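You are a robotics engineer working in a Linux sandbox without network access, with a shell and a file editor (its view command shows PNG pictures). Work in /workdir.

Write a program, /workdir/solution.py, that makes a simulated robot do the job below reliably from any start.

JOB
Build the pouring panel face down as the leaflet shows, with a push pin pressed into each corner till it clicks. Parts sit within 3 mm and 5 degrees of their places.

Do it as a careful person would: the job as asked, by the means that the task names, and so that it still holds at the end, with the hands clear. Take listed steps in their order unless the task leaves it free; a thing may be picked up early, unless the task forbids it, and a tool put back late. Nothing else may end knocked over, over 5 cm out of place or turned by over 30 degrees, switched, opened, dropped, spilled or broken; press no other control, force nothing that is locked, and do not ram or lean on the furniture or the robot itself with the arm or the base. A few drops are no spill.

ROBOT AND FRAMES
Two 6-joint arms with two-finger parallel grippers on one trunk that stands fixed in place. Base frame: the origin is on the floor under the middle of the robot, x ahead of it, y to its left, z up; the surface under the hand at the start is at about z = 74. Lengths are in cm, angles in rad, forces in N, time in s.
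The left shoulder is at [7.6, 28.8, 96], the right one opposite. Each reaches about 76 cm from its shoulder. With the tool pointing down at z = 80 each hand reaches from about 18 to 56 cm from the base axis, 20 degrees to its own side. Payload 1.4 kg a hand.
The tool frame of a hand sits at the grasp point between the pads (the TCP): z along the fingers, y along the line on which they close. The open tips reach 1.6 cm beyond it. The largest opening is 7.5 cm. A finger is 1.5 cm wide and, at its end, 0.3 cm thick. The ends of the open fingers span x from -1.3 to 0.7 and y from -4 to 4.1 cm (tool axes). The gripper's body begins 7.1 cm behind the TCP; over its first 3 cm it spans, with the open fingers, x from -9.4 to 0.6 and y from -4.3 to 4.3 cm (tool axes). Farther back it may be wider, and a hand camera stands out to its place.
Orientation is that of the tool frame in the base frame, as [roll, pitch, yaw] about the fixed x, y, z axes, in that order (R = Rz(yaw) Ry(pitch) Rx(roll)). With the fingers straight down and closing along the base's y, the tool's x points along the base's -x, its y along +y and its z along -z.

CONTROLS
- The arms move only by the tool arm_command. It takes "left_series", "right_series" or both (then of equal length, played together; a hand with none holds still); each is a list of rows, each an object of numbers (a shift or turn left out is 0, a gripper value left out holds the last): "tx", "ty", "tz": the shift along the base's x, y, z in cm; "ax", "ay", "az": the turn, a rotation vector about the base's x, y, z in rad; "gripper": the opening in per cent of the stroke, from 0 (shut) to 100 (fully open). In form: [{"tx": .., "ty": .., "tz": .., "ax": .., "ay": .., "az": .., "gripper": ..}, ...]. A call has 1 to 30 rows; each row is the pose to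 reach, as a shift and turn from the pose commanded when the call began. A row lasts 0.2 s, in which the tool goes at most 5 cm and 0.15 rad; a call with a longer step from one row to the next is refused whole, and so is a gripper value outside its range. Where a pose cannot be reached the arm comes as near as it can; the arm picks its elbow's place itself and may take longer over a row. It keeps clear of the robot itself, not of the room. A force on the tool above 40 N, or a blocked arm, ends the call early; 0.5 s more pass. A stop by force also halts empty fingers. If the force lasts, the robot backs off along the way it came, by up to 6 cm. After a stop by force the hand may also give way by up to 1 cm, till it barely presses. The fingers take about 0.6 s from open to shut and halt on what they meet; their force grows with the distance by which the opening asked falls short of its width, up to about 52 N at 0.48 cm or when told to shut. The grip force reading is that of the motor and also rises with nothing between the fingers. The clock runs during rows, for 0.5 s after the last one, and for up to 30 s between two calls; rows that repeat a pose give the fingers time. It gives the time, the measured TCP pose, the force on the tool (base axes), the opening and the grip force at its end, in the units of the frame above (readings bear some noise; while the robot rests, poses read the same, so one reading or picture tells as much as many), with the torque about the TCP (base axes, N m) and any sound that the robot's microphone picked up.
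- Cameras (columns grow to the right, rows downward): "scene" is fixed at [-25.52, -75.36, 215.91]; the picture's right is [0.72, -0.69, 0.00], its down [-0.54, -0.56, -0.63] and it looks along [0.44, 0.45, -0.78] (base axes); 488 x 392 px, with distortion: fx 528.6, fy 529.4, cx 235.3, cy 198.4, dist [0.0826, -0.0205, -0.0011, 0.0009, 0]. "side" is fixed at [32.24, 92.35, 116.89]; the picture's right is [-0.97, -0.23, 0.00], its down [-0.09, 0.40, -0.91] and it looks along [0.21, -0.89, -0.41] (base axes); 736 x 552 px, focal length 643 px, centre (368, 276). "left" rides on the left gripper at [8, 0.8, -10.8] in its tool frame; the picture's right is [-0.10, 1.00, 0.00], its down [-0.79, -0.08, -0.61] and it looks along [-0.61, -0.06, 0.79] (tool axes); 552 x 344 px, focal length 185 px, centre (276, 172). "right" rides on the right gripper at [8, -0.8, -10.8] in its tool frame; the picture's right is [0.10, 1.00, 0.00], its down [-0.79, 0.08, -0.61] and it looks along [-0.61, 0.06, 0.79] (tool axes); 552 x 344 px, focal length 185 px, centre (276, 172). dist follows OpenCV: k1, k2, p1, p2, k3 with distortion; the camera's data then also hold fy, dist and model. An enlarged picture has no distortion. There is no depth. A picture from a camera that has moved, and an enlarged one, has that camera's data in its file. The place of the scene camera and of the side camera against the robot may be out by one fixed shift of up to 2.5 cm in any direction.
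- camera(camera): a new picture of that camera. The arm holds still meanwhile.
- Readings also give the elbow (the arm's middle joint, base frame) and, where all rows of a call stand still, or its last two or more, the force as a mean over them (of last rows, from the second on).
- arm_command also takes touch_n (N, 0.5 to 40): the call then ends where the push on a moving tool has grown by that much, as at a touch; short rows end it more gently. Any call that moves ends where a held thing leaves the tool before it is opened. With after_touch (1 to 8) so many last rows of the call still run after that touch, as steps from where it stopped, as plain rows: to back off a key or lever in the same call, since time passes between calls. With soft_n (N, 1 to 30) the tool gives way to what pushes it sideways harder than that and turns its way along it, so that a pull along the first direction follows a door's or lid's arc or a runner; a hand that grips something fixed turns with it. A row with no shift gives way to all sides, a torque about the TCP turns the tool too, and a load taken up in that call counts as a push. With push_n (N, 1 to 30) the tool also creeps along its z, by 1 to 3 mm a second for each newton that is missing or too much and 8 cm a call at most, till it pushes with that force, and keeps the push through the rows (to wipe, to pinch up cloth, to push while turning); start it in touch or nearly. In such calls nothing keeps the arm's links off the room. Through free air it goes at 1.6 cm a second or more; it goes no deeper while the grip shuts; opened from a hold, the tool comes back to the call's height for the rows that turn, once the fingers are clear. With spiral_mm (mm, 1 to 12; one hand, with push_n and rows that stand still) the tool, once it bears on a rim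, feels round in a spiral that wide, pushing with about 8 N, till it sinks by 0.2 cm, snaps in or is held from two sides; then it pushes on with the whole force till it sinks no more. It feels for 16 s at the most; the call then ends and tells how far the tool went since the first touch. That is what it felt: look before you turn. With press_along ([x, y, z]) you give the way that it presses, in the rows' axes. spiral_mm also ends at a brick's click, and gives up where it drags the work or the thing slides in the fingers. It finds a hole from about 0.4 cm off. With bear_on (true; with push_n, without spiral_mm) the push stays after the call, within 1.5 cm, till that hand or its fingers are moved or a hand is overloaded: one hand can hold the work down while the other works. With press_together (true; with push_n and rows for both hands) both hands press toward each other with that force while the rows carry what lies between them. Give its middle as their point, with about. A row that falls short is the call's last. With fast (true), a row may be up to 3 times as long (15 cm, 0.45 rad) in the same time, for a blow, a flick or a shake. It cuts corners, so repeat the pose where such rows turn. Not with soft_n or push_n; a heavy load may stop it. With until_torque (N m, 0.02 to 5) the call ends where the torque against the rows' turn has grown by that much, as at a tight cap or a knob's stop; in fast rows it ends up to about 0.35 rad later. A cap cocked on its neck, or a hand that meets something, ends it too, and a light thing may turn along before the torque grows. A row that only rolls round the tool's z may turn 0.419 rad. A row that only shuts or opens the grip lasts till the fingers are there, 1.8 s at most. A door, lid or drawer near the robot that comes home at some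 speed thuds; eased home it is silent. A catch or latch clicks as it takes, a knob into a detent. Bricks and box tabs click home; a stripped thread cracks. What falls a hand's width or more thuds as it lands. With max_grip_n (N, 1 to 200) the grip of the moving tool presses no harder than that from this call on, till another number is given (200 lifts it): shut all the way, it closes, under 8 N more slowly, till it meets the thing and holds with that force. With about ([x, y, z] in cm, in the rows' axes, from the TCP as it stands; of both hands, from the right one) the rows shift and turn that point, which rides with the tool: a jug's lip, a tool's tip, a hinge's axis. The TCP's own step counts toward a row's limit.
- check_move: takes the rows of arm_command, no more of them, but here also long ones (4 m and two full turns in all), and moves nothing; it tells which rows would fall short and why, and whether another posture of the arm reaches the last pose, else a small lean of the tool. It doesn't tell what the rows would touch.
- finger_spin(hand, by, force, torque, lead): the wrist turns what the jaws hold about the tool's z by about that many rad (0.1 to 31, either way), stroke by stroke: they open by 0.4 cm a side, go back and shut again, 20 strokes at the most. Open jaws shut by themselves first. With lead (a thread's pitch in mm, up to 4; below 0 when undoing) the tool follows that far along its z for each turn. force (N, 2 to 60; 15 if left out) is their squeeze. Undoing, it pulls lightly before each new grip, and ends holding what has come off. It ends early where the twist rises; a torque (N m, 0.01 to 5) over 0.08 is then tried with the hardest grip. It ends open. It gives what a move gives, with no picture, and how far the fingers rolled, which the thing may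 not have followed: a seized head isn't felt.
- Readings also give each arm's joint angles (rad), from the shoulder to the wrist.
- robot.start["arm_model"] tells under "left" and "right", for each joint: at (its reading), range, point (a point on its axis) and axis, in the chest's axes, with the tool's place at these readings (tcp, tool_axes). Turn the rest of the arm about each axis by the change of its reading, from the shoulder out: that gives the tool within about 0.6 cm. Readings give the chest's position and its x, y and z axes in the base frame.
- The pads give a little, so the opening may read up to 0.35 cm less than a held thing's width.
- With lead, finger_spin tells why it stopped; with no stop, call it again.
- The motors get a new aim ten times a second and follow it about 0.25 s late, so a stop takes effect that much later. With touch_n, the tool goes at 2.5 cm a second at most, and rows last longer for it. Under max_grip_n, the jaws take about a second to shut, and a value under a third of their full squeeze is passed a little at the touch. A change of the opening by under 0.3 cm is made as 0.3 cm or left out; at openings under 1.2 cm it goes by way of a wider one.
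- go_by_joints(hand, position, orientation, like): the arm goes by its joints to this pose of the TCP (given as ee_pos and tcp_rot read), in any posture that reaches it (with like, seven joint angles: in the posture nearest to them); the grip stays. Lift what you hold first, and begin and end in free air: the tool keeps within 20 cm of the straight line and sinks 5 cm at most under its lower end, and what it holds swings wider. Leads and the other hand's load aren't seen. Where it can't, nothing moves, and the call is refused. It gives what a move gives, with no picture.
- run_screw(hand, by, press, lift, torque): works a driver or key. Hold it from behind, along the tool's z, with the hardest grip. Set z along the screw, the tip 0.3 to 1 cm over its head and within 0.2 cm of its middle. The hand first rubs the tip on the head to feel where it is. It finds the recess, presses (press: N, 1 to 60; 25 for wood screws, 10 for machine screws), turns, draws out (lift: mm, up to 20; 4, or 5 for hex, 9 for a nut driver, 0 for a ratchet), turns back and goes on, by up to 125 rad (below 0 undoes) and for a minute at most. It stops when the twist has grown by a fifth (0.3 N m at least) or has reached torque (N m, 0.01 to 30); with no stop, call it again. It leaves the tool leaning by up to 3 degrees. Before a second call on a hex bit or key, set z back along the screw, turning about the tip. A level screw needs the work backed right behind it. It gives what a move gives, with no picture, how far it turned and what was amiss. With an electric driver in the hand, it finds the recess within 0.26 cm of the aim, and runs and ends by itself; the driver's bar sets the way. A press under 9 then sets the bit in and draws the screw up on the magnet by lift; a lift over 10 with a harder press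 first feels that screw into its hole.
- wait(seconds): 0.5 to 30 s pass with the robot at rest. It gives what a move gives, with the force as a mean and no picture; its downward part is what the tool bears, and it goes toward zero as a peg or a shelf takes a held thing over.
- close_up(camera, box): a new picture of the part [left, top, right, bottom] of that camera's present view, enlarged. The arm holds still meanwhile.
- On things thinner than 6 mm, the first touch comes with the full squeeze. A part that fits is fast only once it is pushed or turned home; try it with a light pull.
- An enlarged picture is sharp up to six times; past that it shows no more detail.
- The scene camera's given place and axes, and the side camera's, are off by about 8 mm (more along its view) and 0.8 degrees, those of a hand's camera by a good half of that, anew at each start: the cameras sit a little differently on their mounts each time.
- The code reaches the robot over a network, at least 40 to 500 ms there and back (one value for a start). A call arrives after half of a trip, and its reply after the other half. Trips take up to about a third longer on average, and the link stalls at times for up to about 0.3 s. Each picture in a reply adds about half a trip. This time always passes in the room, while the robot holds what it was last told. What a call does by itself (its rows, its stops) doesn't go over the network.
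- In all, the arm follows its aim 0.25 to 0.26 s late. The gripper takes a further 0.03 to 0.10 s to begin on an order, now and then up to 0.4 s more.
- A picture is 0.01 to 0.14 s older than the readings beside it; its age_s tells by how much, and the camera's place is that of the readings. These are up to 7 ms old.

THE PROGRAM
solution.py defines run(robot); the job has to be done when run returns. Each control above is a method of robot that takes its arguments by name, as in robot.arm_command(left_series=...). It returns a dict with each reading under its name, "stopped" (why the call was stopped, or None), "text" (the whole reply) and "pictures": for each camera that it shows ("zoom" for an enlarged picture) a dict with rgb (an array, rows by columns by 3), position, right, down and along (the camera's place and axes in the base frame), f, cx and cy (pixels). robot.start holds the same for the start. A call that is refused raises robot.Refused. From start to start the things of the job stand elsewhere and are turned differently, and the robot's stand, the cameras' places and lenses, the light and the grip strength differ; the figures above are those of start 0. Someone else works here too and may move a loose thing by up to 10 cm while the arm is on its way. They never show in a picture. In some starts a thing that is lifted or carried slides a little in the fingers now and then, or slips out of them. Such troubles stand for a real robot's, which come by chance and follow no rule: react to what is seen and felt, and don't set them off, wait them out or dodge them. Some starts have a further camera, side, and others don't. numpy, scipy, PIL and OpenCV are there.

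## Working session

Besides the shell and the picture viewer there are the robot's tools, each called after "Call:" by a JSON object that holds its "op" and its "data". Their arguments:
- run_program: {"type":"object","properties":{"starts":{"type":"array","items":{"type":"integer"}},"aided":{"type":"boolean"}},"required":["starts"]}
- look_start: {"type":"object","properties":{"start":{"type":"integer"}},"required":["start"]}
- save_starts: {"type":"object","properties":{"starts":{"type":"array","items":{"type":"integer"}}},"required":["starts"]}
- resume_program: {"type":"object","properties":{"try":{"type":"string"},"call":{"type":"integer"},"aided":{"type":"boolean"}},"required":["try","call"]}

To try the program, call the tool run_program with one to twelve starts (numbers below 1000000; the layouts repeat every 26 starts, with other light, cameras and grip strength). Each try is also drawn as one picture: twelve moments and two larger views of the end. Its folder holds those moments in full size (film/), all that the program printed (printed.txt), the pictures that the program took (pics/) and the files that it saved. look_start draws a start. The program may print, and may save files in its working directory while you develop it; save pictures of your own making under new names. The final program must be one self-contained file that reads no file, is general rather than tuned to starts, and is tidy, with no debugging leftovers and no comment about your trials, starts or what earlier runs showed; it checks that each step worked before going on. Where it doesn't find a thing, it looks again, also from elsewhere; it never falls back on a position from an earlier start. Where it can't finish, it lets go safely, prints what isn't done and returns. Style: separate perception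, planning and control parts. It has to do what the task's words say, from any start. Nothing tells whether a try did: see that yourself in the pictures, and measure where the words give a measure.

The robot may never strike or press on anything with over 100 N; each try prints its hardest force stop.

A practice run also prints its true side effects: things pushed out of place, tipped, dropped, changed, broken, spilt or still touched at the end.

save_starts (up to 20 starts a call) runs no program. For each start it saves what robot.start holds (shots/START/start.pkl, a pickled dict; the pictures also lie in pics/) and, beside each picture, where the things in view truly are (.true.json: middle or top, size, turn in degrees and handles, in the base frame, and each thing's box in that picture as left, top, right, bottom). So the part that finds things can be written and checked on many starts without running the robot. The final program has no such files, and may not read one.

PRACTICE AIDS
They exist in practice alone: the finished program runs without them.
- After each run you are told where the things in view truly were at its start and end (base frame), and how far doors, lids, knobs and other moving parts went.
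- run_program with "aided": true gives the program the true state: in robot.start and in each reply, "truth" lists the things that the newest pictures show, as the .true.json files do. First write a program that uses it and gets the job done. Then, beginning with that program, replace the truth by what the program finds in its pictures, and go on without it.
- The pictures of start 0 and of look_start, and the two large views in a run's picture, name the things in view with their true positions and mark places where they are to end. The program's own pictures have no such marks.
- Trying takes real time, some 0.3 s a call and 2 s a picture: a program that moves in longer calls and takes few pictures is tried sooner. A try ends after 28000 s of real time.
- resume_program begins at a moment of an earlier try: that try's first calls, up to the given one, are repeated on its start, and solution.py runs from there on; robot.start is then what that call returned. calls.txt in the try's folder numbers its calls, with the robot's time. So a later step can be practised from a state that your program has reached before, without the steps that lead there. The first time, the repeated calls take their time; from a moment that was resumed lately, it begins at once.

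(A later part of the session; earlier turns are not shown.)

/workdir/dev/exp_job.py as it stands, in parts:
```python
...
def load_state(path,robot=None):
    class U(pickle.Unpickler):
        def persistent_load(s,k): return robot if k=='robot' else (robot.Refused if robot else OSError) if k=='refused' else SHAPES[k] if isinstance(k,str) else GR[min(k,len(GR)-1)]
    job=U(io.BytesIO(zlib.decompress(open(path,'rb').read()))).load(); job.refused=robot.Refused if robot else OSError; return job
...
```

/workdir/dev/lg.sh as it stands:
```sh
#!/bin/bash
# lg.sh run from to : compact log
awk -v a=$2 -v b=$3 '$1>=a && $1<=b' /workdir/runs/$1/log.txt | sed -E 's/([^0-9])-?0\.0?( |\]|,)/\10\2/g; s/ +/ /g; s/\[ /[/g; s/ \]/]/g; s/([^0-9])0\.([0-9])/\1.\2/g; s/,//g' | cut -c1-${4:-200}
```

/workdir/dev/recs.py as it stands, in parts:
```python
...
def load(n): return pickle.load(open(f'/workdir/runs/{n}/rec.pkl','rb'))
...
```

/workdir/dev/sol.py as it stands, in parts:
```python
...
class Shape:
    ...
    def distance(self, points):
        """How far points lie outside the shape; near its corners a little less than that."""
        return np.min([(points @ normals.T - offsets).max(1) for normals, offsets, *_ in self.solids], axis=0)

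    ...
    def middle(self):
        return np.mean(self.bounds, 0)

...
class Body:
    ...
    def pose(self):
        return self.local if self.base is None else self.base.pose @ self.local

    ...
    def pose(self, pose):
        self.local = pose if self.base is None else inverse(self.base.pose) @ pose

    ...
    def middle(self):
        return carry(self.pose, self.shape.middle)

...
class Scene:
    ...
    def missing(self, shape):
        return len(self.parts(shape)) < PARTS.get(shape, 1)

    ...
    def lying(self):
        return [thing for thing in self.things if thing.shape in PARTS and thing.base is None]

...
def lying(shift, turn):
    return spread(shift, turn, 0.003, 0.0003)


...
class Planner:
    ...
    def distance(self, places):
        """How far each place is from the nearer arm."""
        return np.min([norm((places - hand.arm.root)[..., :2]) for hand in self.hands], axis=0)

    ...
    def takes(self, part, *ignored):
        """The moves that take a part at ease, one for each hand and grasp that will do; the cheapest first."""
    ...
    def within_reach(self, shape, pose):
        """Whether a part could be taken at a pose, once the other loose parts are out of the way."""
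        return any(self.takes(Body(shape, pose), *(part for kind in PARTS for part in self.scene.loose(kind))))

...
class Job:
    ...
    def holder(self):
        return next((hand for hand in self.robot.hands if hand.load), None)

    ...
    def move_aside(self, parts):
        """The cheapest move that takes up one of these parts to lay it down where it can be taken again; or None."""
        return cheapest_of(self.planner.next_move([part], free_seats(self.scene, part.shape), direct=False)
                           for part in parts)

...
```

Call:
{"op": "run_program", "data": {"starts": [220,221,222,223,224,225,226,227,228,229,230,231]}}

```text
start 220: the program ran to its end; ended at 1695 s after 1028 calls; force stops 0; side effects: none; picture: runs/063_start220/film.png
truly, at the start (base frame, cm): long bar middle [59.2, 52.2, 75.0], turned 3.0 degrees; short bar middle [42.0, -2.3, 75.0], turned 19.0 degrees; long bar middle [45.6, 43.5, 75.0], turned -4.0 degrees; short bar middle [56.1, -33.9, 75.0], turned -150.0 degrees; corner block middle [47.1, 36.3, 74.9], turned 170.0 degrees; corner block middle [45.6, 66.3, 74.9], turned -144.0 degrees; corner block middle [50.8, -11.6, 74.9], turned 170.0 degrees; corner block middle [49.0, -21.7, 74.9], turned 134.0 degrees; blue push pin middle [68.0, 2.3, 75.2], turned -166.0 degrees; blue push pin middle [65.6, -8.0, 75.2], turned 1.0 degrees; blue push pin middle [31.9, -18.0, 75.2], turned -165.0 degrees; blue push pin middle [77.6, -16.7, 75.2], turned -40.0 degrees; birch panel middle [47.0, 17.0, 75.9], turned -90.0 degrees
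truly, at the end (base frame, cm): long bar middle [38.1, 17.1, 75.9], turned -90.0 degrees; short bar middle [47.1, 28.6, 75.9], turned 0.0 degrees; long bar middle [56.0, 17.1, 75.9], turned -90.0 degrees; short bar middle [47.1, 5.5, 75.9], turned -180.0 degrees; corner block middle [54.4, 27.0, 76.4], turned 0.0 degrees; corner block middle [39.7, 27.0, 76.4], turned 91.0 degrees; corner block middle [39.7, 7.1, 76.4], turned 180.0 degrees; corner block middle [54.4, 7.2, 76.4], turned -91.0 degrees; blue push pin middle [56.0, 28.5, 78.4], turned -126.0 degrees; blue push pin middle [38.1, 5.6, 78.4], turned -123.0 degrees; blue push pin middle [38.1, 28.6, 78.4], turned -135.0 degrees; blue push pin middle [56.0, 5.5, 78.4], turned -133.0 degrees
LEFT {} real 1185 troubles ['408:a short bar is not where it was']

start 221: the program ran to its end; ended at 1902 s after 1201 calls; force stops 0; side effects: none; picture: runs/063_start221/film.png
truly, at the start (base frame, cm): long bar middle [49.0, 36.5, 75.0], turned 177.0 degrees; short bar middle [46.5, -3.3, 75.0], turned 5.0 degrees; long bar middle [64.7, 55.9, 75.0], turned -78.0 degrees; short bar middle [40.3, -10.3, 75.0], turned 0.0 degrees; corner block middle [54.1, 48.2, 74.9], turned -32.0 degrees; corner block middle [42.1, 49.6, 74.9], turned -84.0 degrees; corner block middle [36.6, -23.8, 74.9], turned -98.0 degrees; corner block middle [66.8, 12.3, 74.9], turned -99.0 degrees; blue push pin middle [46.0, -27.9, 75.2], turned -75.0 degrees; blue push pin middle [64.5, 23.8, 75.2], turned -107.0 degrees; blue push pin middle [74.3, -7.0, 75.2], turned 44.0 degrees; blue push pin middle [61.9, -28.2, 75.2], turned -58.0 degrees; birch panel middle [47.0, 17.0, 75.9], turned -90.0 degrees
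truly, at the end (base frame, cm): long bar middle [55.9, 16.9, 75.9], turned 89.0 degrees; short bar middle [46.8, 5.4, 75.9], turned -1.0 degrees; long bar middle [38.0, 17.1, 75.9], turned -91.0 degrees; short bar middle [47.1, 28.5, 75.9], turned -1.0 degrees; corner block middle [39.6, 27.0, 76.4], turned 89.0 degrees; corner block middle [54.4, 26.8, 76.4], turned 0.0 degrees; corner block middle [39.4, 7.1, 76.4], turned 179.0 degrees; corner block middle [54.1, 6.9, 76.4], turned -91.0 degrees; blue push pin middle [37.8, 5.5, 78.4], turned 152.0 degrees; blue push pin middle [56.0, 28.3, 78.4], turned -158.0 degrees; blue push pin middle [55.7, 5.3, 78.4], turned -60.0 degrees; blue push pin middle [38.1, 28.5, 78.4], turned -156.0 degrees
LEFT {} real 1382 troubles ['675:the corner block does not go on ', '790:a corner block is not where it w']

start 222: the program ran to its end; ended at 1571 s after 1206 calls; force stops 0; side effects: none; picture: runs/063_start222/film.png
truly, at the start (base frame, cm): long bar middle [50.1, 27.7, 75.0], turned -1.0 degrees; short bar middle [44.7, -13.5, 75.0], turned -2.0 degrees; long bar middle [50.7, 34.5, 75.0], turned 7.0 degrees; short bar middle [42.6, -18.8, 75.0], turned -5.0 degrees; corner block middle [33.8, 44.5, 74.9], turned -125.0 degrees; corner block middle [48.2, 48.3, 74.9], turned -136.0 degrees; corner block middle [41.3, -29.2, 74.9], turned -93.0 degrees; corner block middle [77.2, -13.9, 74.9], turned 55.0 degrees; blue push pin middle [73.2, -26.2, 75.2], turned -5.0 degrees; blue push pin middle [54.3, -41.6, 75.2], turned -110.0 degrees; blue push pin middle [52.1, -25.9, 75.2], turned -36.0 degrees; blue push pin middle [65.2, -10.5, 75.2], turned -131.0 degrees; birch panel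 middle [47.0, 7.0, 75.9], turned -90.0 degrees
truly, at the end (base frame, cm): long bar middle [56.1, 6.9, 75.9], turned -90.0 degrees; short bar middle [47.2, -4.6, 75.9], turned 0.0 degrees; long bar middle [38.2, 6.9, 75.9], turned -90.0 degrees; short bar middle [47.1, 18.5, 75.9], turned 0.0 degrees; corner block middle [39.8, 16.9, 76.4], turned 90.0 degrees; corner block middle [39.8, -3.0, 76.4], turned -180.0 degrees; corner block middle [54.5, -3.0, 76.4], turned -89.0 degrees; corner block middle [54.5, 16.9, 76.4], turned -1.0 degrees; blue push pin middle [56.0, 18.4, 78.4], turned -91.0 degrees; blue push pin middle [38.2, -4.5, 78.4], turned -80.0 degrees; blue push pin middle [38.1, 18.4, 78.4], turned -174.0 degrees; blue push pin middle [56.1, -4.6, 78.4], turned 176.0 degrees
LEFT {} real 1213 troubles ['360:the right arm was stopped: stopp', '825:the right arm was stopped: stopp']

start 223: the program ran to its end; ended at 1530 s after 898 calls; force stops 0; side effects: none; picture: runs/063_start223/film.png
truly, at the start (base frame, cm): long bar middle [49.2, 29.9, 75.0], turned -24.0 degrees; short bar middle [27.2, -12.6, 75.0], turned 99.0 degrees; long bar middle [36.6, 40.8, 75.0], turned 2.0 degrees; short bar middle [62.8, -32.7, 75.0], turned 70.0 degrees; corner block middle [38.0, 56.2, 74.9], turned -105.0 degrees; corner block middle [60.2, 15.5, 74.9], turned 26.0 degrees; corner block middle [28.0, -28.7, 74.9], turned -21.0 degrees; corner block middle [38.2, -15.5, 74.9], turned -117.0 degrees; blue push pin middle [61.3, 0.0, 75.2], turned 164.0 degrees; blue push pin middle [40.6, -26.1, 75.2], turned 148.0 degrees; blue push pin middle [50.0, -26.1, 75.2], turned -120.0 degrees; blue push pin middle [58.0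, -11.0, 75.2], turned -50.0 degrees; birch panel middle [42.0, 7.0, 75.9], turned -90.0 degrees
truly, at the end (base frame, cm): long bar middle [51.0, 7.1, 75.9], turned -90.0 degrees; short bar middle [42.0, 18.6, 75.9], turned 180.0 degrees; long bar middle [33.0, 7.2, 75.9], turned -90.0 degrees; short bar middle [41.9, -4.4, 75.9], turned 0.0 degrees; corner block middle [49.4, 17.0, 76.4], turned -1.0 degrees; corner block middle [34.6, 17.1, 76.4], turned 90.0 degrees; corner block middle [34.6, -2.8, 76.4], turned 180.0 degrees; corner block middle [49.4, -2.9, 76.4], turned -90.0 degrees; blue push pin middle [50.9, -4.4, 78.4], turned -154.0 degrees; blue push pin middle [51.0, 18.6, 78.4], turned -173.0 degrees; blue push pin middle [33.1, 18.6, 78.4], turned -126.0 degrees; blue push pin middle [33.0, -4.4, 78.4], turned -65.0 degrees
LEFT {} real 1040 troubles []

start 224: the program ran to its end; ended at 1435 s after 910 calls; force stops 0; side effects: none; picture: runs/063_start224/film.png
truly, at the start (base frame, cm): long bar middle [42.1, 26.5, 75.0], turned -179.0 degrees; short bar middle [37.2, -13.1, 75.0], turned -11.0 degrees; long bar middle [62.8, 16.6, 75.0], turned -92.0 degrees; short bar middle [39.5, -25.3, 75.0], turned 2.0 degrees; corner block middle [44.2, 34.8, 74.9], turned -97.0 degrees; corner block middle [34.2, 47.8, 74.9], turned 55.0 degrees; corner block middle [51.8, -39.1, 74.9], turned 6.0 degrees; corner block middle [40.1, -33.0, 74.9], turned 46.0 degrees; blue push pin middle [52.6, -26.4, 75.2], turned 75.0 degrees; blue push pin middle [66.2, -30.5, 75.2], turned -134.0 degrees; blue push pin middle [56.3, -46.2, 75.2], turned -54.0 degrees; blue push pin middle [54.7, -9.9, 75.2], turned -97.0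 degrees; birch panel middle [42.0, 7.0, 75.9], turned -90.0 degrees
truly, at the end (base frame, cm): long bar middle [51.1, 7.1, 75.9], turned 90.0 degrees; short bar middle [42.2, -4.5, 75.9], turned 0.0 degrees; long bar middle [33.1, 7.1, 75.9], turned -90.0 degrees; short bar middle [42.1, 18.6, 75.9], turned 0.0 degrees; corner block middle [49.5, -2.8, 76.4], turned -90.0 degrees; corner block middle [49.5, 17.0, 76.4], turned 0.0 degrees; corner block middle [34.7, 16.9, 76.4], turned 89.0 degrees; corner block middle [34.7, -2.9, 76.4], turned -180.0 degrees; blue push pin middle [33.2, -4.4, 78.4], turned 24.0 degrees; blue push pin middle [51.1, -4.4, 78.4], turned -174.0 degrees; blue push pin middle [51.0, 18.6, 78.4], turned -166.0 degrees; blue push pin middle [33.1, 18.6, 78.4], turned -117.0 degrees
LEFT {} real 991 troubles []

start 225: the program ran to its end; ended at 1766 s after 1102 calls; force stops 0; side effects: none; picture: runs/063_start225/film.png
truly, at the start (base frame, cm): long bar middle [46.5, 21.6, 75.0], turned 168.0 degrees; short bar middle [44.5, -17.4, 75.0], turned -3.0 degrees; long bar middle [59.1, 29.5, 75.0], turned 6.0 degrees; short bar middle [50.9, -28.3, 75.0], turned -14.0 degrees; corner block middle [42.9, 47.8, 74.9], turned -74.0 degrees; corner block middle [55.5, 37.2, 74.9], turned -11.0 degrees; corner block middle [75.4, -42.9, 74.9], turned 78.0 degrees; corner block middle [54.8, -41.7, 74.9], turned -15.0 degrees; blue push pin middle [67.3, -5.2, 75.2], turned -16.0 degrees; blue push pin middle [36.3, -23.1, 75.2], turned 118.0 degrees; blue push pin middle [42.9, -38.1, 75.2], turned -144.0 degrees; blue push pin middle [78.7, -30.1, 75.2], turned 154.0 degrees; birch panel middle [52.0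, 2.0, 75.9], turned -90.0 degrees
truly, at the end (base frame, cm): long bar middle [57.2, 2.0, 75.9], turned 90.0 degrees; short bar middle [48.3, -9.5, 75.9], turned 0.0 degrees; long bar middle [39.3, 2.0, 75.9], turned -90.0 degrees; short bar middle [48.1, 13.6, 75.9], turned 0.0 degrees; corner block middle [40.8, 11.9, 76.4], turned 91.0 degrees; corner block middle [55.5, 12.0, 76.4], turned 0.0 degrees; corner block middle [55.6, -7.9, 76.4], turned -90.0 degrees; corner block middle [40.9, -8.0, 76.4], turned 180.0 degrees; blue push pin middle [57.1, 13.6, 78.4], turned -157.0 degrees; blue push pin middle [39.2, 13.5, 78.4], turned -149.0 degrees; blue push pin middle [57.3, -9.4, 78.4], turned -160.0 degrees; blue push pin middle [69.8, -23.1, 75.2], turned -10.0 degrees
LEFT {'push pin': 1} real 1334 troubles ['1055:there is no way for a push pin', '1063:there is no way for a push pin', '1068:there is no way for a push pin', '1075:there is no way for a push pin', '1080:there is no way for a push pin', '1084:there is no way for a push pin', '1097:there is no way for a push pin', '1101:there is no way for a push pin']

start 226: the program ran to its end; ended at 1225 s after 887 calls; force stops 0; side effects: none; picture: runs/063_start226/film.png
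truly, at the start (base frame, cm): long bar middle [60.7, 18.8, 75.0], turned -97.0 degrees; short bar middle [41.0, -8.9, 75.0], turned -1.0 degrees; long bar middle [53.3, 46.4, 75.0], turned -130.0 degrees; short bar middle [40.0, -32.7, 75.0], turned 177.0 degrees; corner block middle [38.2, 39.8, 74.9], turned 27.0 degrees; corner block middle [38.9, 60.1, 74.9], turned 83.0 degrees; corner block middle [36.6, -22.9, 74.9], turned -78.0 degrees; corner block middle [47.4, -16.9, 74.9], turned 77.0 degrees; blue push pin middle [25.5, -10.1, 75.2], turned -159.0 degrees; blue push pin middle [61.0, 1.9, 75.2], turned -134.0 degrees; blue push pin middle [55.7, -32.6, 75.2], turned -118.0 degrees; blue push pin middle [34.2, -15.6, 75.2], turned -110.0 degrees; birch panel middle [42.0, 12.0, 75.9], turned -90.0 degrees
truly, at the end (base frame, cm): long bar middle [33.1, 12.2, 75.9], turned 90.0 degrees; short bar middle [42.0, 0.5, 75.9], turned 0.0 degrees; long bar middle [51.1, 12.0, 75.9], turned 90.0 degrees; short bar middle [42.2, 23.6, 75.9], turned 180.0 degrees; corner block middle [49.6, 22.0, 76.4], turned 0.0 degrees; corner block middle [49.4, 2.1, 76.4], turned -90.0 degrees; corner block middle [34.8, 22.1, 76.4], turned 89.0 degrees; corner block middle [34.6, 2.2, 76.4], turned 180.0 degrees; blue push pin middle [33.2, 23.6, 78.4], turned 85.0 degrees; blue push pin middle [51.1, 23.5, 78.4], turned -131.0 degrees; blue push pin middle [33.1, 0.7, 78.4], turned -68.0 degrees; blue push pin middle [51.0, 0.5, 78.4], turned -170.0 degrees
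LEFT {} real 966 troubles ['275:a short bar is not where it was']

start 227: the program ran to its end; ended at 1626 s after 1131 calls; force stops 0; side effects: none; picture: runs/063_start227/film.png
truly, at the start (base frame, cm): long bar middle [59.3, 36.0, 75.0], turned 10.0 degrees; short bar middle [50.3, -5.2, 75.0], turned -7.0 degrees; long bar middle [56.0, 45.0, 75.0], turned -4.0 degrees; short bar middle [37.0, -21.6, 75.0], turned 93.0 degrees; corner block middle [65.8, 55.4, 74.9], turned 35.0 degrees; corner block middle [43.5, 65.1, 74.9], turned 112.0 degrees; corner block middle [44.2, -14.4, 74.9], turned 171.0 degrees; corner block middle [73.0, 2.7, 74.9], turned 168.0 degrees; blue push pin middle [75.6, -10.5, 75.2], turned -73.0 degrees; blue push pin middle [47.2, -22.4, 75.2], turned -80.0 degrees; blue push pin middle [51.6, -30.3, 75.2], turned -70.0 degrees; blue push pin middle [56.9, -16.3, 75.2], turned -21.0 degrees; birch panel middle [52.0, 17.0, 75.9], turned -90.0 degrees
truly, at the end (base frame, cm): long bar middle [57.9, 16.7, 75.9], turned -89.0 degrees; short bar middle [49.0, 5.1, 75.9], turned 1.0 degrees; long bar middle [39.9, 16.6, 75.9], turned -89.0 degrees; short bar middle [48.8, 28.2, 75.9], turned -179.0 degrees; corner block middle [56.4, 6.8, 76.4], turned -89.0 degrees; corner block middle [41.3, 26.5, 76.4], turned 90.0 degrees; corner block middle [41.7, 6.7, 76.4], turned -180.0 degrees; corner block middle [56.1, 26.7, 76.4], turned 1.0 degrees; blue push pin middle [69.6, -24.9, 75.2], turned -154.0 degrees; blue push pin middle [57.9, 5.3, 78.4], turned -172.0 degrees; blue push pin middle [57.7, 28.3, 78.4], turned -134.0 degrees; blue push pin middle [40.1, 5.1, 78.4], turned -161.0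 degrees
LEFT {'push pin': 1} real 1292 troubles ['1102:there is no way for a push pin', '1106:there is no way for a push pin', '1109:there is no way for a push pin', '1112:there is no way for a push pin', '1120:there is no way for a push pin', '1123:there is no way for a push pin', '1127:there is no way for a push pin', '1130:there is no way for a push pin']

start 228: the program ran to its end; ended at 1484 s after 1095 calls; force stops 0; side effects: none; picture: runs/063_start228/film.png
truly, at the start (base frame, cm): long bar middle [47.6, 28.4, 75.0], turned -9.0 degrees; short bar middle [47.3, -13.9, 75.0], turned 1.0 degrees; long bar middle [58.4, 36.6, 75.0], turned 175.0 degrees; short bar middle [50.6, -19.4, 75.0], turned 5.0 degrees; corner block middle [53.9, 51.7, 74.9], turned 38.0 degrees; corner block middle [44.6, 47.5, 74.9], turned 25.0 degrees; corner block middle [39.0, -26.5, 74.9], turned 88.0 degrees; corner block middle [76.8, -25.3, 74.9], turned 89.0 degrees; blue push pin middle [55.9, -28.1, 75.2], turned -103.0 degrees; blue push pin middle [66.6, 13.4, 75.2], turned 1.0 degrees; blue push pin middle [59.0, -41.7, 75.2], turned -51.0 degrees; blue push pin middle [42.0, -37.5, 75.2], turned -137.0 degrees
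truly, at the end (base frame, cm): long bar middle [39.4, 6.7, 75.9], turned -90.0 degrees; short bar middle [48.4, 18.3, 75.9], turned 0.0 degrees; long bar middle [57.3, 6.7, 75.9], turned 90.0 degrees; short bar middle [48.3, -4.8, 75.9], turned 0.0 degrees; corner block middle [40.9, -3.1, 76.4], turned 180.0 degrees; corner block middle [55.7, 16.7, 76.4], turned -1.0 degrees; corner block middle [55.7, -3.2, 76.4], turned -90.0 degrees; corner block middle [41.0, 16.7, 76.4], turned 90.0 degrees; blue push pin middle [39.4, 18.2, 78.4], turned -157.0 degrees; blue push pin middle [57.3, 18.2, 78.4], turned -131.0 degrees; blue push pin middle [39.4, -4.7, 78.4], turned -106.0 degrees; blue push pin middle [57.3, -4.8, 78.4], turned -164.0 degrees
LEFT {} real 1071 troubles []

start 229: the program ran to its end; ended at 1386 s after 864 calls; force stops 0; side effects: none; picture: runs/063_start229/film.png
truly, at the start (base frame, cm): long bar middle [42.2, 28.3, 75.0], turned -2.0 degrees; short bar middle [30.8, -7.5, 75.0], turned 89.0 degrees; long bar middle [53.2, 45.1, 75.0], turned 91.0 degrees; short bar middle [46.7, -16.1, 75.0], turned 154.0 degrees; corner block middle [37.5, 36.2, 74.9], turned 55.0 degrees; corner block middle [61.9, 34.3, 74.9], turned 64.0 degrees; corner block middle [34.0, -28.6, 74.9], turned -93.0 degrees; corner block middle [55.4, -37.7, 74.9], turned 28.0 degrees; blue push pin middle [67.6, -20.4, 75.2], turned -22.0 degrees; blue push pin middle [68.3, -28.5, 75.2], turned 169.0 degrees; blue push pin middle [43.2, -33.4, 75.2], turned -85.0 degrees; blue push pin middle [45.9, -26.0, 75.2], turned -158.0 degrees; birch panel middle [47.0, 7.0, 75.9], turned -90.0 degrees
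truly, at the end (base frame, cm): long bar middle [36.0, 7.0, 75.9], turned -90.0 degrees; short bar middle [44.9, 18.5, 75.9], turned -180.0 degrees; long bar middle [54.0, 7.1, 75.9], turned -90.0 degrees; short bar middle [45.0, -4.5, 75.9], turned -180.0 degrees; corner block middle [52.3, 17.0, 76.4], turned 0.0 degrees; corner block middle [37.6, 16.9, 76.4], turned 90.0 degrees; corner block middle [52.4, -2.8, 76.4], turned -90.0 degrees; corner block middle [37.6, -3.0, 76.4], turned -180.0 degrees; blue push pin middle [53.9, 18.5, 78.4], turned -179.0 degrees; blue push pin middle [54.0, -4.5, 78.4], turned 167.0 degrees; blue push pin middle [36.0, 18.5, 78.4], turned -154.0 degrees; blue push pin middle [36.1, -4.5, 78.4], turned -100.0 degrees
LEFT {} real 961 troubles []

start 230: the program ran to its end; ended at 1908 s after 1205 calls; force stops 0; side effects: none; picture: runs/063_start230/film.png
truly, at the start (base frame, cm): long bar middle [63.5, 29.9, 75.0], turned 177.0 degrees; short bar middle [46.3, -12.4, 75.0], turned 169.0 degrees; long bar middle [43.1, 43.8, 75.0], turned -84.0 degrees; short bar middle [48.2, -20.9, 75.0], turned -1.0 degrees; corner block middle [51.8, 54.6, 74.9], turned -104.0 degrees; corner block middle [56.3, 45.6, 74.9], turned -172.0 degrees; corner block middle [74.7, -24.9, 74.9], turned -143.0 degrees; corner block middle [46.3, -29.4, 74.9], turned -89.0 degrees; blue push pin middle [52.8, -39.0, 75.2], turned -56.0 degrees; blue push pin middle [36.4, -27.2, 75.2], turned 146.0 degrees; blue push pin middle [67.5, -9.8, 75.2], turned -125.0 degrees; blue push pin middle [41.3, -39.4, 75.2], turned 173.0 degrees
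truly, at the end (base frame, cm): long bar middle [57.9, 7.5, 75.9], turned 92.0 degrees; short bar middle [49.4, -4.3, 75.9], turned -178.0 degrees; long bar middle [40.0, 6.9, 75.9], turned 92.0 degrees; short bar middle [48.5, 18.6, 75.9], turned -178.0 degrees; corner block middle [41.2, 16.8, 76.4], turned 92.0 degrees; corner block middle [56.0, 17.3, 76.4], turned 2.0 degrees; corner block middle [42.0, -3.0, 76.4], turned -178.0 degrees; corner block middle [56.6, -2.5, 76.4], turned -87.0 degrees; blue push pin middle [40.4, -4.7, 78.4], turned 142.0 degrees; blue push pin middle [58.3, -4.0, 78.4], turned 177.0 degrees; blue push pin middle [57.5, 19.0, 78.4], turned -140.0 degrees; blue push pin middle [39.6, 18.3, 78.4], turned -88.0 degrees
LEFT {} real 1349 troubles ['315:the right arm does not get where', '944:the right arm was stopped: out o', '1094:there is no way for a push pin', '1103:a push pin is not where it was']

start 231: the program ran to its end; ended at 2184 s after 1338 calls; force stops 0; side effects: none; picture: runs/063_start231/film.png
truly, at the start (base frame, cm): long bar middle [43.3, 21.1, 75.0], turned 1.0 degrees; short bar middle [30.8, -14.0, 75.0], turned 91.0 degrees; long bar middle [40.7, 49.7, 75.0], turned 28.0 degrees; short bar middle [49.5, -31.5, 75.0], turned 18.0 degrees; corner block middle [44.4, 32.9, 74.9], turned 147.0 degrees; corner block middle [65.4, 37.3, 74.9], turned -124.0 degrees; corner block middle [58.7, -49.4, 74.9], turned -78.0 degrees; corner block middle [71.1, -35.2, 74.9], turned -98.0 degrees; blue push pin middle [33.9, -32.4, 75.2], turned -156.0 degrees; blue push pin middle [34.4, -42.2, 75.2], turned -106.0 degrees; blue push pin middle [65.3, -1.4, 75.2], turned 112.0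 degrees; blue push pin middle [65.6, -20.6, 75.2], turned -47.0 degrees; birch panel middle [47.0, 2.0, 75.9], turned -90.0 degrees
truly, at the end (base frame, cm): long bar middle [54.4, 1.5, 75.9], turned 90.0 degrees; short bar middle [45.4, -10.0, 75.9], turned 0.0 degrees; long bar middle [36.5, 1.6, 75.9], turned -90.0 degrees; short bar middle [45.4, 13.1, 75.9], turned 0.0 degrees; corner block middle [52.8, 11.5, 76.4], turned 1.0 degrees; corner block middle [52.8, -8.4, 76.4], turned -90.0 degrees; corner block middle [38.1, 11.5, 76.4], turned 91.0 degrees; corner block middle [38.1, -8.4, 76.4], turned -180.0 degrees; blue push pin middle [36.4, 13.0, 78.4], turned 165.0 degrees; blue push pin middle [36.5, -9.9, 78.4], turned -81.0 degrees; blue push pin middle [54.4, 13.1, 78.4], turned -115.0 degrees; blue push pin middle [54.4, -9.9, 78.4], turned 117.0 degrees
LEFT {} real 1399 troubles ['291:the long bar does not go on its ', '897:the left arm was stopped: out of']
```

```bash
cd /workdir; for s in 225 227; do echo == $s; grep -E "fetch|pick far|pick rake|TROUBLE|pull|lay |pick push" runs/063_start$s/log.txt | cut -c1-170; done; for s in 222 230 231; do echo == $s; grep -B4 -E "TROUBLE the (left|right) arm" runs/063_start$s/log.txt | cut -c1-220; done
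```

```text
== 225
 103 pick rake right short bar for [ 77. -43.  75.] cost -12.1
 118 fetch corner block [ 76.6 -43.4  75. ] by [-11.7  -4.2   0. ] cost -13.1 bar x [ 0.33 -0.89 -0.31] z [-0.76 -0.44  0.48]
 175 fetch push pin [68.5 -5.7 75. ] by [-2.2 -6.   0. ] cost -11.2 bar x [ 0.92 -0.33 -0.21] z [-0.   -0.53  0.85]
 214 fetch push pin [ 79.5 -30.4  75.2] by [-6.2 10.7  0. ] cost -10.3 bar x [ 0.85  0.49 -0.21] z [-0.27  0.73  0.63]
 272 lay short bar right cost 3.7 from [ 51. -12.  90.] to [ 53. -17.  74.] relay True q [0.33 0.66 1.92 0.19 1.68 0.32]
 282 pick long bar left cost 1.9 from [61. 29. 75.] to [44.  2. 75.] relay False q [ 0.61  0.88  1.4   0.82  1.51 -0.96]
 302 mount long bar left cost 1.9 from [60. 29. 79.] to [44.  2. 75.] relay False q [ 0.61  0.88  1.4   0.81  1.51 -0.96]
 333 pull left from [53.22  1.35] to [49.06  1.57]
 366 pick long bar left cost 1.2 from [48. 21. 75.] to [58.  1. 75.] relay False q [ 0.29  1.23  0.76  0.97  1.   -1.22]
 381 mount long bar left cost 0.6 from [47. 21. 80.] to [58.  1. 75.] relay False q [ 0.29  1.23  0.76  0.97  1.   -1.22]
 416 pick short bar right cost 1.0 from [ 53. -17.  75.] to [ 49. -10.  75.] relay False q [0.44 0.97 1.25 0.89 1.58 0.47]
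 433 mount short bar right cost 1.0 from [ 53. -17.  80.] to [ 49. -10.  75.] relay False q [0.44 0.96 1.26 0.88 1.59 0.47]
 470 pick far corner block right cost 3.9 from [ 67. -47.  75.] to [ 48. -19.  74.]
 493 lay corner block right cost 3.1 from [ 67. -47.  79.] to [ 48. -19.  74.] relay True q [ 0.06  0.93  1.43  0.98  0.77 -1.75]
 503 pick far push pin right cost 4.7 from [ 67. -10.  75.] to [ 52. -34.  75.]
 520 lay push pin right cost 2.9 from [ 67. -10.  79.] to [ 52. -34.  75.] relay True q [-0.05  0.66  2.15 -0.39  1.77  0.22]
 531 pick short bar right cost 1.4 from [ 52. -29.  75.] to [49. 13. 75.] relay False q [0.93 1.19 0.85 0.74 2.02 0.87]
 547 mount short bar right cost 1.0 from [ 52. -29.  80.] to [49. 13. 75.] relay False q [0.93 1.19 0.85 0.74 2.02 0.87]
 577 pick corner block left cost 0.3 from [57. 37. 75.] to [57. 12. 75.] relay False q [0.37 1.09 0.94 0.88 1.68 0.36]
 594 mount corner block left cost 0.3 from [56. 37. 79.] to [57. 12. 75.] relay False q [0.36 1.09 0.94 0.87 1.68 0.35]
 630 pick corner block right cost 0.5 from [ 48. -19.  75.] to [57. -8. 75.] relay False q [0.44 1.01 1.11 0.66 1.73 0.44]
 647 mount corner block right cost 0.3 from [ 48. -19.  79.] to [57. -8. 75.] relay False q [0.44 1.01 1.11 0.65 1.74 0.44]
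 679 pick corner block left cost 1.7 from [45. 47. 75.] to [42. 11. 75.] relay False q [ 0.57  0.72  1.64  0.75  1.51 -1.  ]
 700 mount corner block left cost 1.7 from [44. 47. 80.] to [42. 11. 75.] relay False q [ 0.57  0.72  1.65  0.74  1.52 -1.  ]
 735 pick corner block right cost 2.0 from [ 56. -42.  75.] to [42. -8. 75.] relay False q [ 0.61  0.81  1.47  0.85  1.47 -0.92]
 753 mount corner block right cost 1.8 from [ 56. -42.  79.] to [42. -8. 75.] relay False q [ 0.61  0.81  1.48  0.84  1.47 -0.92]
 789 pick push pin right cost 0.1 from [ 52. -35.  75.] to [58. 13. 77.] relay False q [ 0.73  1.12  1.14 -0.13  1.74  0.15]
 808 mount push pin right cost 0.1 from [ 51. -35.  80.] to [58. 13. 77.] relay False q [ 0.73  1.13  1.09 -0.06  1.74  0.14]
 875 pick push pin right cost 0.9 from [ 44. -38.  75.] to [ 58. -10.  77.] relay False q [ 0.43  0.78  1.97 -0.7   1.8   0.15]
 896 mount push pin right cost 0.1 from [ 44. -38.  80.] to [ 58. -10.  77.] relay False q [ 0.43  0.77  1.98 -0.69  1.79  0.16]
 982 pick push pin left cost 3.4 from [ 37. -23.  75.] to [41. 13. 77.] relay False q [0.82 0.47 2.24 0.05 2.6  1.14]
1001 mount push pin left cost 1.9 from [ 37. -23.  79.] to [41. 13. 77.] relay False q [ 0.83  0.46  2.32 -0.14  2.58  0.82]
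1055 TROUBLE there is no way for a push pin
1063 TROUBLE there is no way for a push pin
1068 TROUBLE there is no way for a push pin
1075 TROUBLE there is no way for a push pin
1080 TROUBLE there is no way for a push pin
1084 TROUBLE there is no way for a push pin
1097 TROUBLE there is no way for a push pin
1101 TROUBLE there is no way for a push pin
== 227
  89 pick rake right short bar for [75.  3. 75.] cost -13.1
 107 fetch corner block [75.1  2.9 75. ] by [-8.1  4.7  0. ] cost -13.9 bar x [ 0.49  0.85 -0.21] z [-0.6   0.5   0.63]
 156 fetch push pin [ 77.6 -10.6  75.2] by [ -4.2 -11.7   0. ] cost -10.2 bar x [ 0.89 -0.33 -0.31] z [ 0.   -0.68  0.73]
 213 lay short bar right cost 3.7 from [ 53. -12.  88.] to [51. -2. 74.] relay True q [ 0.75  0.72  1.98 -0.13  2.04  0.55]
 223 pick rake left long bar for [ 73. -20.  75.] cost -7.9
 242 fetch push pin [ 72.7 -19.7  75.2] by [ 0.  -9.4  0. ] cost -8.0 bar x [ 0.95  0.   -0.31] z [0.15 0.87 0.48]
 293 lay long bar left cost 4.4 from [48.  9. 88.] to [54. 17. 75.] relay True q [-0.03  0.54  2.24 -0.23  0.96 -0.76]
 303 pick long bar left cost 1.9 from [54. 17. 76.] to [45. 17. 75.] relay False q [ 0.28  0.64  1.85  0.58  1.48 -1.29]
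 319 mount long bar left cost 1.9 from [53. 17. 80.] to [45. 17. 75.] relay False q [ 0.28  0.65  1.85  0.58  1.48 -1.3 ]
 347 pull left from [53.92 17.11] to [49.77 17.08]
 376 pick long bar left cost 0.1 from [61. 36. 75.] to [59. 17. 75.] relay False q [ 0.14  1.12  0.93  1.01  1.3  -1.42]
 392 mount long bar left cost 0.1 from [61. 36. 79.] to [59. 17. 75.] relay False q [ 0.14  1.12  0.92  1.02  1.3  -1.42]
 433 pick short bar left cost 1.0 from [51. -2. 75.] to [50.  6. 75.] relay False q [0.57 0.84 1.48 0.56 1.7  0.56]
 448 mount short bar left cost 1.0 from [50. -2. 79.] to [50.  6. 75.] relay False q [0.58 0.83 1.48 0.56 1.7  0.56]
 471 pick far corner block left cost 3.6 from [68.  7. 75.] to [52. 37. 74.]
 487 lay corner block left cost 2.9 from [68.  7. 79.] to [52. 37. 74.] relay True q [-0.2   0.56  2.25 -0.51  1.42 -0.15]
 497 pick far corner block left cost 3.6 from [68. 55. 75.] to [44. -3. 74.]
 515 lay corner block left cost 2.9 from [67. 55. 79.] to [52. -3. 74.] relay True q [ 0.5   0.94  1.42  0.24  0.91 -0.84]
 525 pick short bar left cost 1.2 from [ 39. -22.  75.] to [50. 29. 75.] relay False q [0.04 0.5  2.14 0.02 1.59 0.04]
 546 mount short bar left cost 1.0 from [ 39. -21.  79.] to [50. 29. 75.] relay False q [0.04 0.5  2.14 0.01 1.58 0.03]
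 579 pick corner block left cost 0.3 from [52. 37. 75.] to [58. 27. 75.] relay False q [ 0.14  1.03  1.05  1.    1.48 -1.44]
 600 mount corner block left cost 0.3 from [51. 37. 79.] to [58. 27. 75.] relay False q [ 0.14  1.02  1.07  0.98  1.48 -1.44]
 632 pick corner block left cost 0.4 from [52. -3. 75.] to [58.  7. 75.] relay False q [0.48 0.95 1.22 0.53 1.76 0.44]
 648 mount corner block left cost 0.3 from [52. -3. 79.] to [58.  7. 75.] relay False q [0.48 0.94 1.23 0.51 1.76 0.44]
 684 pick corner block left cost 1.8 from [46. 65. 75.] to [43. 26. 75.] relay False q [0.11 0.48 2.05 0.31 1.6  0.12]
 705 mount corner block left cost 1.8 from [45. 65. 80.] to [43. 26. 75.] relay False q [0.1  0.49 2.05 0.3  1.59 0.11]
 737 pick corner block right cost 1.9 from [ 46. -14.  75.] to [44.  7. 75.] relay False q [0.81 1.01 1.11 0.78 1.87 0.76]
 755 mount corner block right cost 1.7 from [ 46. -14.  80.] to [44.  7. 75.] relay False q [0.81 1.01 1.11 0.78 1.87 0.76]
 792 pick push pin right cost 2.8 from [ 49. -22.  75.] to [44. -3. 75.] relay True q [0.63 0.95 1.33 0.86 1.56 0.06]
 809 lay push pin right cost 2.8 from [ 49. -22.  80.] to [44. -3. 75.] relay True q [0.63 0.96 1.32 0.86 1.56 0.06]
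 820 pick push pin left cost 0.1 from [43. -3. 75.] to [60.  5. 77.] relay False q [ 0.65  0.89  1.5  -0.06  2.4   0.68]
 843 mount push pin left cost 0.1 from [42. -3. 80.] to [60.  5. 77.] relay False q [0.65 0.91 1.44 0.05 2.38 0.68]
 908 pick push pin right cost 2.9 from [ 54. -30.  75.] to [ 42. -15.  75.] relay True q [ 0.45  0.73  1.76  0.52  1.42 -0.56]
 925 lay push pin right cost 2.9 from [ 53. -30.  80.] to [ 42. -15.  75.] relay True q [ 0.44  0.73  1.75  0.52  1.42 -0.54]
 936 pick push pin left cost 0.1 from [ 42. -14.  75.] to [60. 28. 77.] relay False q [ 0.21  0.67  2.01 -0.5   2.2   0.44]
 953 mount push pin left cost 0.1 from [ 42. -14.  79.] to [60. 28. 77.] relay False q [ 0.21  0.66  2.   -0.46  2.18  0.45]
1005 pick push pin right cost 4.7 from [ 59. -16.  75.] to [41. -6. 75.] relay True q [0.62 0.83 1.55 0.86 2.   1.62]
1023 lay push pin right cost 4.6 from [ 59. -16.  79.] to [41. -6. 75.] relay True q [0.61 0.82 1.58 0.82 1.97 1.58]
1034 pick push pin right cost 1.9 from [42. -6. 75.] to [42.  5. 77.] relay False q [ 0.98  0.71  1.9  -0.18  2.36  0.64]
1050 mount push pin right cost 1.9 from [41. -7. 80.] to [42.  5. 77.] relay False q [ 0.98  0.71  1.88 -0.12  2.35  0.65]
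1102 TROUBLE there is no way for a push pin
1106 TROUBLE there is no way for a push pin
1109 TROUBLE there is no way for a push pin
1112 TROUBLE there is no way for a push pin
1120 TROUBLE there is no way for a push pin
1123 TROUBLE there is no way for a push pin
1127 TROUBLE there is no way for a push pin
1130 TROUBLE there is no way for a push pin
== 222
 347   confirm 0.84 moved [-0.01  0.09  0.06  0.    0.   -0.  ]
 349   confirm 0.86 moved [-0.01 -0.   -0.    0.    0.    0.  ]
 359   grip 2.34 of 2.4 miss [-0.07 -0.06 -0.09] z [ 0.08 -0.01 -1.  ] y [ 0.09  1.   -0.  ]
 360    ! None | stopped in row 8 (right hand): the held thing left the tool; the commanded pose is now the measured one
 360 TROUBLE the right arm was stopped: stopped in row 8 (right hand): the held thing left the tool; the commanded pose is now the measured one
--
 823   down [[0.09, 0.09, 0.85]]
 824   load 0.44/0.48 all 0.71 gap 1.85 slip [-0.03 -0.01  0.07  0.    0.   -0.01] panel [-0.14  0.09  0.  ]
 824   seen [[0.11, 0.09, 0.88]]
 825    ! None | stopped in row 10 (right hand): the arm was blocked; the commanded pose is now the measured one
 825 TROUBLE the right arm was stopped: stopped in row 10 (right hand): the arm was blocked; the commanded pose is now the measured one
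== 230
 301 lay push pin right cost 2.8 from [ 67. -10.  79.] to [ 41. -15.  75.] relay True q [0.64 0.59 2.02 0.36 2.14 1.25]
 303   load 0.57/0.58 all 0.57 gap 1.89 slip [-0.02 -0.01 -0.01  0.   -0.01  0.01] 
 312   confirm 0.84 moved [-0.17 -0.08  0.03  0.01  0.01 -0.02]
 312 pick far corner block right cost 6.6 from [ 74. -25.  75.] to [ 49. -13.  74.]
 315 TROUBLE the right arm does not get where it should
--
 939   plunged [[-0.08, 0.08, 0.91]]
 940   down [[-0.06, 0.1, 0.85]]
 941   load 0.47/0.49 all 0.67 gap 1.84 slip [-0.08  0.01  0.15  0.   -0.03 -0.  ] panel [-0.02  0.13 -0.08]
 941   seen [[-0.04, 0.11, 0.93]]
 944 TROUBLE the right arm was stopped: out of reach
== 231
 892   seen [[0.06, -0.1, 1.0]]
 893   down [[0.08, -0.12, 0.98]]
 894   load 0.67/0.68 all 0.79 gap 1.85 slip [-0.06  0.    0.07  0.01 -0.02 -0.01] panel [ 0.   -0.03 -0.02]
 894   seen [[0.07, -0.09, 0.99]]
 897 TROUBLE the left arm was stopped: out of reach
```

```bash
cd /workdir; cat > tmp/nw.py <<'E'
import sys; sys.path.insert(0,'/workdir/dev')
from exp_job import *
import glob
sol.DEBUG=lambda *a:None
run=sys.argv[1]
for n in sorted(int(p.split('/')[-1][:-4]) for p in glob.glob(f'/workdir/runs/{run}/st/*.pkl')):
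    if not int(sys.argv[2])<=n<=int(sys.argv[3]): continue
    job=load_state(f'/workdir/runs/{run}/st/{n}.pkl'); sc,pl=job.scene,job.planner
    for p in sc.lying():
        if pl.distance(p.middle)>60:
            t=list(pl.takes(p)); print(n,p.shape.name,p.middle.round(1),'d',pl.distance(p.middle).round(1),'yaw',round(np.degrees(np.arctan2(p.pose[1,2],p.pose[0,2]))),'within',pl.within_reach(p.shape,p.pose),'takes',[round(m.cost,1) for m in t],'aside',(lambda m:m and round(m.cost,1))(job.move_aside([p])), 'miss',[s.name for s in PARTS if sc.missing(s)])
    print(n,'missing',[s.name for s in PARTS if sc.missing(s)],'holder',job.holder() and job.holder().load.shape.name)
E
python3 tmp/nw.py 063_start225 200 540; python3 tmp/nw.py 063_start225 1050 1070; dev/lg.sh 063_start225 214 282 170
```

```text
210 push pin [ 79.5 -30.4  75.2] d 73.5 yaw 81 within False takes [] aside None miss ['push pin']
210 corner block [ 67.  -47.4  75.1] d 63.4 yaw 153 within True takes [np.float64(0.4), np.float64(0.6), np.float64(1.8), np.float64(1.8), np.float64(2.7)] aside 5.3 miss ['push pin']
210 missing ['push pin'] holder short bar
268 corner block [ 67.  -47.4  75.1] d 63.4 yaw 153 within True takes [np.float64(0.4), np.float64(0.6), np.float64(1.8), np.float64(1.8), np.float64(2.7)] aside 4.3 miss ['push pin']
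268 push pin [ 67.2 -10.   75.3] d 64.3 yaw -77 within True takes [np.float64(0.9)] aside 4.7 miss ['push pin']
268 missing ['push pin'] holder short bar
282 corner block [ 67.  -47.4  75.1] d 63.4 yaw 153 within True takes [np.float64(0.4), np.float64(0.6), np.float64(1.8), np.float64(1.8), np.float64(2.7)] aside 5.1 miss []
282 push pin [ 67.2 -10.   75.3] d 64.3 yaw -77 within True takes [] aside 19.3 miss []
282 push pin [ 70.9 -23.7  75.2] d 65.2 yaw 84 within False takes [] aside None miss []
282 missing [] holder None
302 corner block [ 67.  -47.4  75.1] d 63.4 yaw 153 within True takes [np.float64(0.4), np.float64(0.6), np.float64(1.8), np.float64(1.8), np.float64(2.7)] aside 5.1 miss []
302 push pin [ 67.2 -10.   75.3] d 64.3 yaw -77 within True takes [] aside 19.3 miss []
302 push pin [ 70.9 -23.7  75.2] d 65.2 yaw 84 within False takes [] aside None miss []
302 missing [] holder long bar
333 corner block [ 67.  -47.4  75.1] d 63.4 yaw 153 within True takes [np.float64(0.4), np.float64(0.6), np.float64(1.8), np.float64(1.8), np.float64(2.7)] aside 5.1 miss []
333 push pin [ 67.2 -10.   75.3] d 64.3 yaw -77 within True takes [] aside 19.3 miss []
333 push pin [ 70.9 -23.7  75.2] d 65.2 yaw 84 within False takes [] aside None miss []
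333 missing [] holder None
366 corner block [ 67.  -47.4  75.1] d 63.4 yaw 153 within True takes [np.float64(0.4), np.float64(0.6), np.float64(1.8), np.float64(1.8), np.float64(2.7)] aside 4.3 miss []
366 push pin [ 67.2 -10.   75.3] d 64.3 yaw -77 within True takes [] aside 19.3 miss []
366 push pin [ 70.9 -23.7  75.2] d 65.2 yaw 84 within False takes [] aside None miss []
366 missing [] holder None
381 corner block [ 67.  -47.4  75.1] d 63.4 yaw 153 within True takes [np.float64(0.4), np.float64(0.6), np.float64(1.8), np.float64(1.8), np.float64(2.7)] aside 4.3 miss []
381 push pin [ 67.2 -10.   75.3] d 64.3 yaw -77 within True takes [] aside 19.3 miss []
381 push pin [ 70.9 -23.7  75.2] d 65.2 yaw 84 within False takes [] aside None miss []
381 missing [] holder long bar
416 corner block [ 67.  -47.4  75.1] d 63.4 yaw 153 within True takes [np.float64(0.4), np.float64(0.6), np.float64(1.8), np.float64(1.8), np.float64(2.7)] aside 3.9 miss []
416 push pin [ 67.2 -10.   75.3] d 64.3 yaw -77 within True takes [] aside 19.2 miss []
416 push pin [ 70.9 -23.7  75.2] d 65.2 yaw 84 within False takes [] aside None miss []
416 missing [] holder None
433 corner block [ 67.  -47.4  75.1] d 63.4 yaw 153 within True takes [np.float64(0.4), np.float64(0.6), np.float64(1.8), np.float64(1.8), np.float64(2.7)] aside 3.9 miss []
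433 push pin [ 67.2 -10.   75.3] d 64.3 yaw -77 within True takes [] aside None miss []
433 push pin [ 70.9 -23.7  75.2] d 65.2 yaw 84 within False takes [] aside None miss []
433 missing [] holder short bar
470 corner block [ 67.  -47.4  75.1] d 63.4 yaw 153 within True takes [np.float64(0.4), np.float64(0.6), np.float64(1.8), np.float64(1.8), np.float64(2.7)] aside 3.9 miss []
470 push pin [ 67.2 -10.   75.3] d 64.3 yaw -77 within True takes [np.float64(0.9)] aside 4.7 miss []
470 push pin [ 70.9 -23.7  75.2] d 65.2 yaw 84 within False takes [] aside None miss []
470 missing [] holder None
493 push pin [ 67.2 -10.   75.3] d 64.3 yaw -77 within True takes [np.float64(0.9)] aside 4.7 miss []
493 push pin [ 70.9 -23.7  75.2] d 65.2 yaw 84 within False takes [] aside None miss []
493 missing [] holder corner block
503 push pin [ 67.2 -10.   75.3] d 64.3 yaw -77 within True takes [np.float64(0.9)] aside 4.7 miss []
503 push pin [ 70.9 -23.7  75.2] d 65.2 yaw 84 within False takes [] aside None miss []
503 missing [] holder None
520 push pin [ 70.9 -23.7  75.2] d 65.2 yaw 84 within False takes [] aside None miss []
520 missing [] holder push pin
531 push pin [ 70.9 -23.7  75.2] d 65.2 yaw 84 within False takes [] aside None miss []
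531 missing [] holder None
1055 missing ['push pin'] holder None
1063 missing ['push pin'] holder None
1068 missing ['push pin'] holder None
 214 look 0 right [50. -14. 97.] 2 2 4 4 1
 214 fetch push pin [79.5 -30.4 75.2] by [-6.2 10.7 0] cost -10.3 bar x [.85 .49 -.21] z [-.27 .73 .63]
 216 load .86/.86 all .86 gap 2.32 slip [0 -0 0 -0 -0 -0] 
 227 touch miss [[-.1 -.1 .2] [-.1 -.1 .1]]
 266 drawn miss [[.1 0 .1] [.1 0 .1]]
 272 look 0 right [53. -14. 96.] 2 2 4 4 1
 272 lay short bar right cost 3.7 from [51. -12. 90.] to [53. -17. 74.] relay True q [.33 .66 1.92 .19 1.68 .32]
 274 load .82/.81 all .82 gap 2.32 slip [-.05 .01 .08 0 0 0] 
 282 pick long bar left cost 1.9 from [61. 29. 75.] to [44. 2. 75.] relay False q [.61 .88 1.4 .82 1.51 -.96]
```

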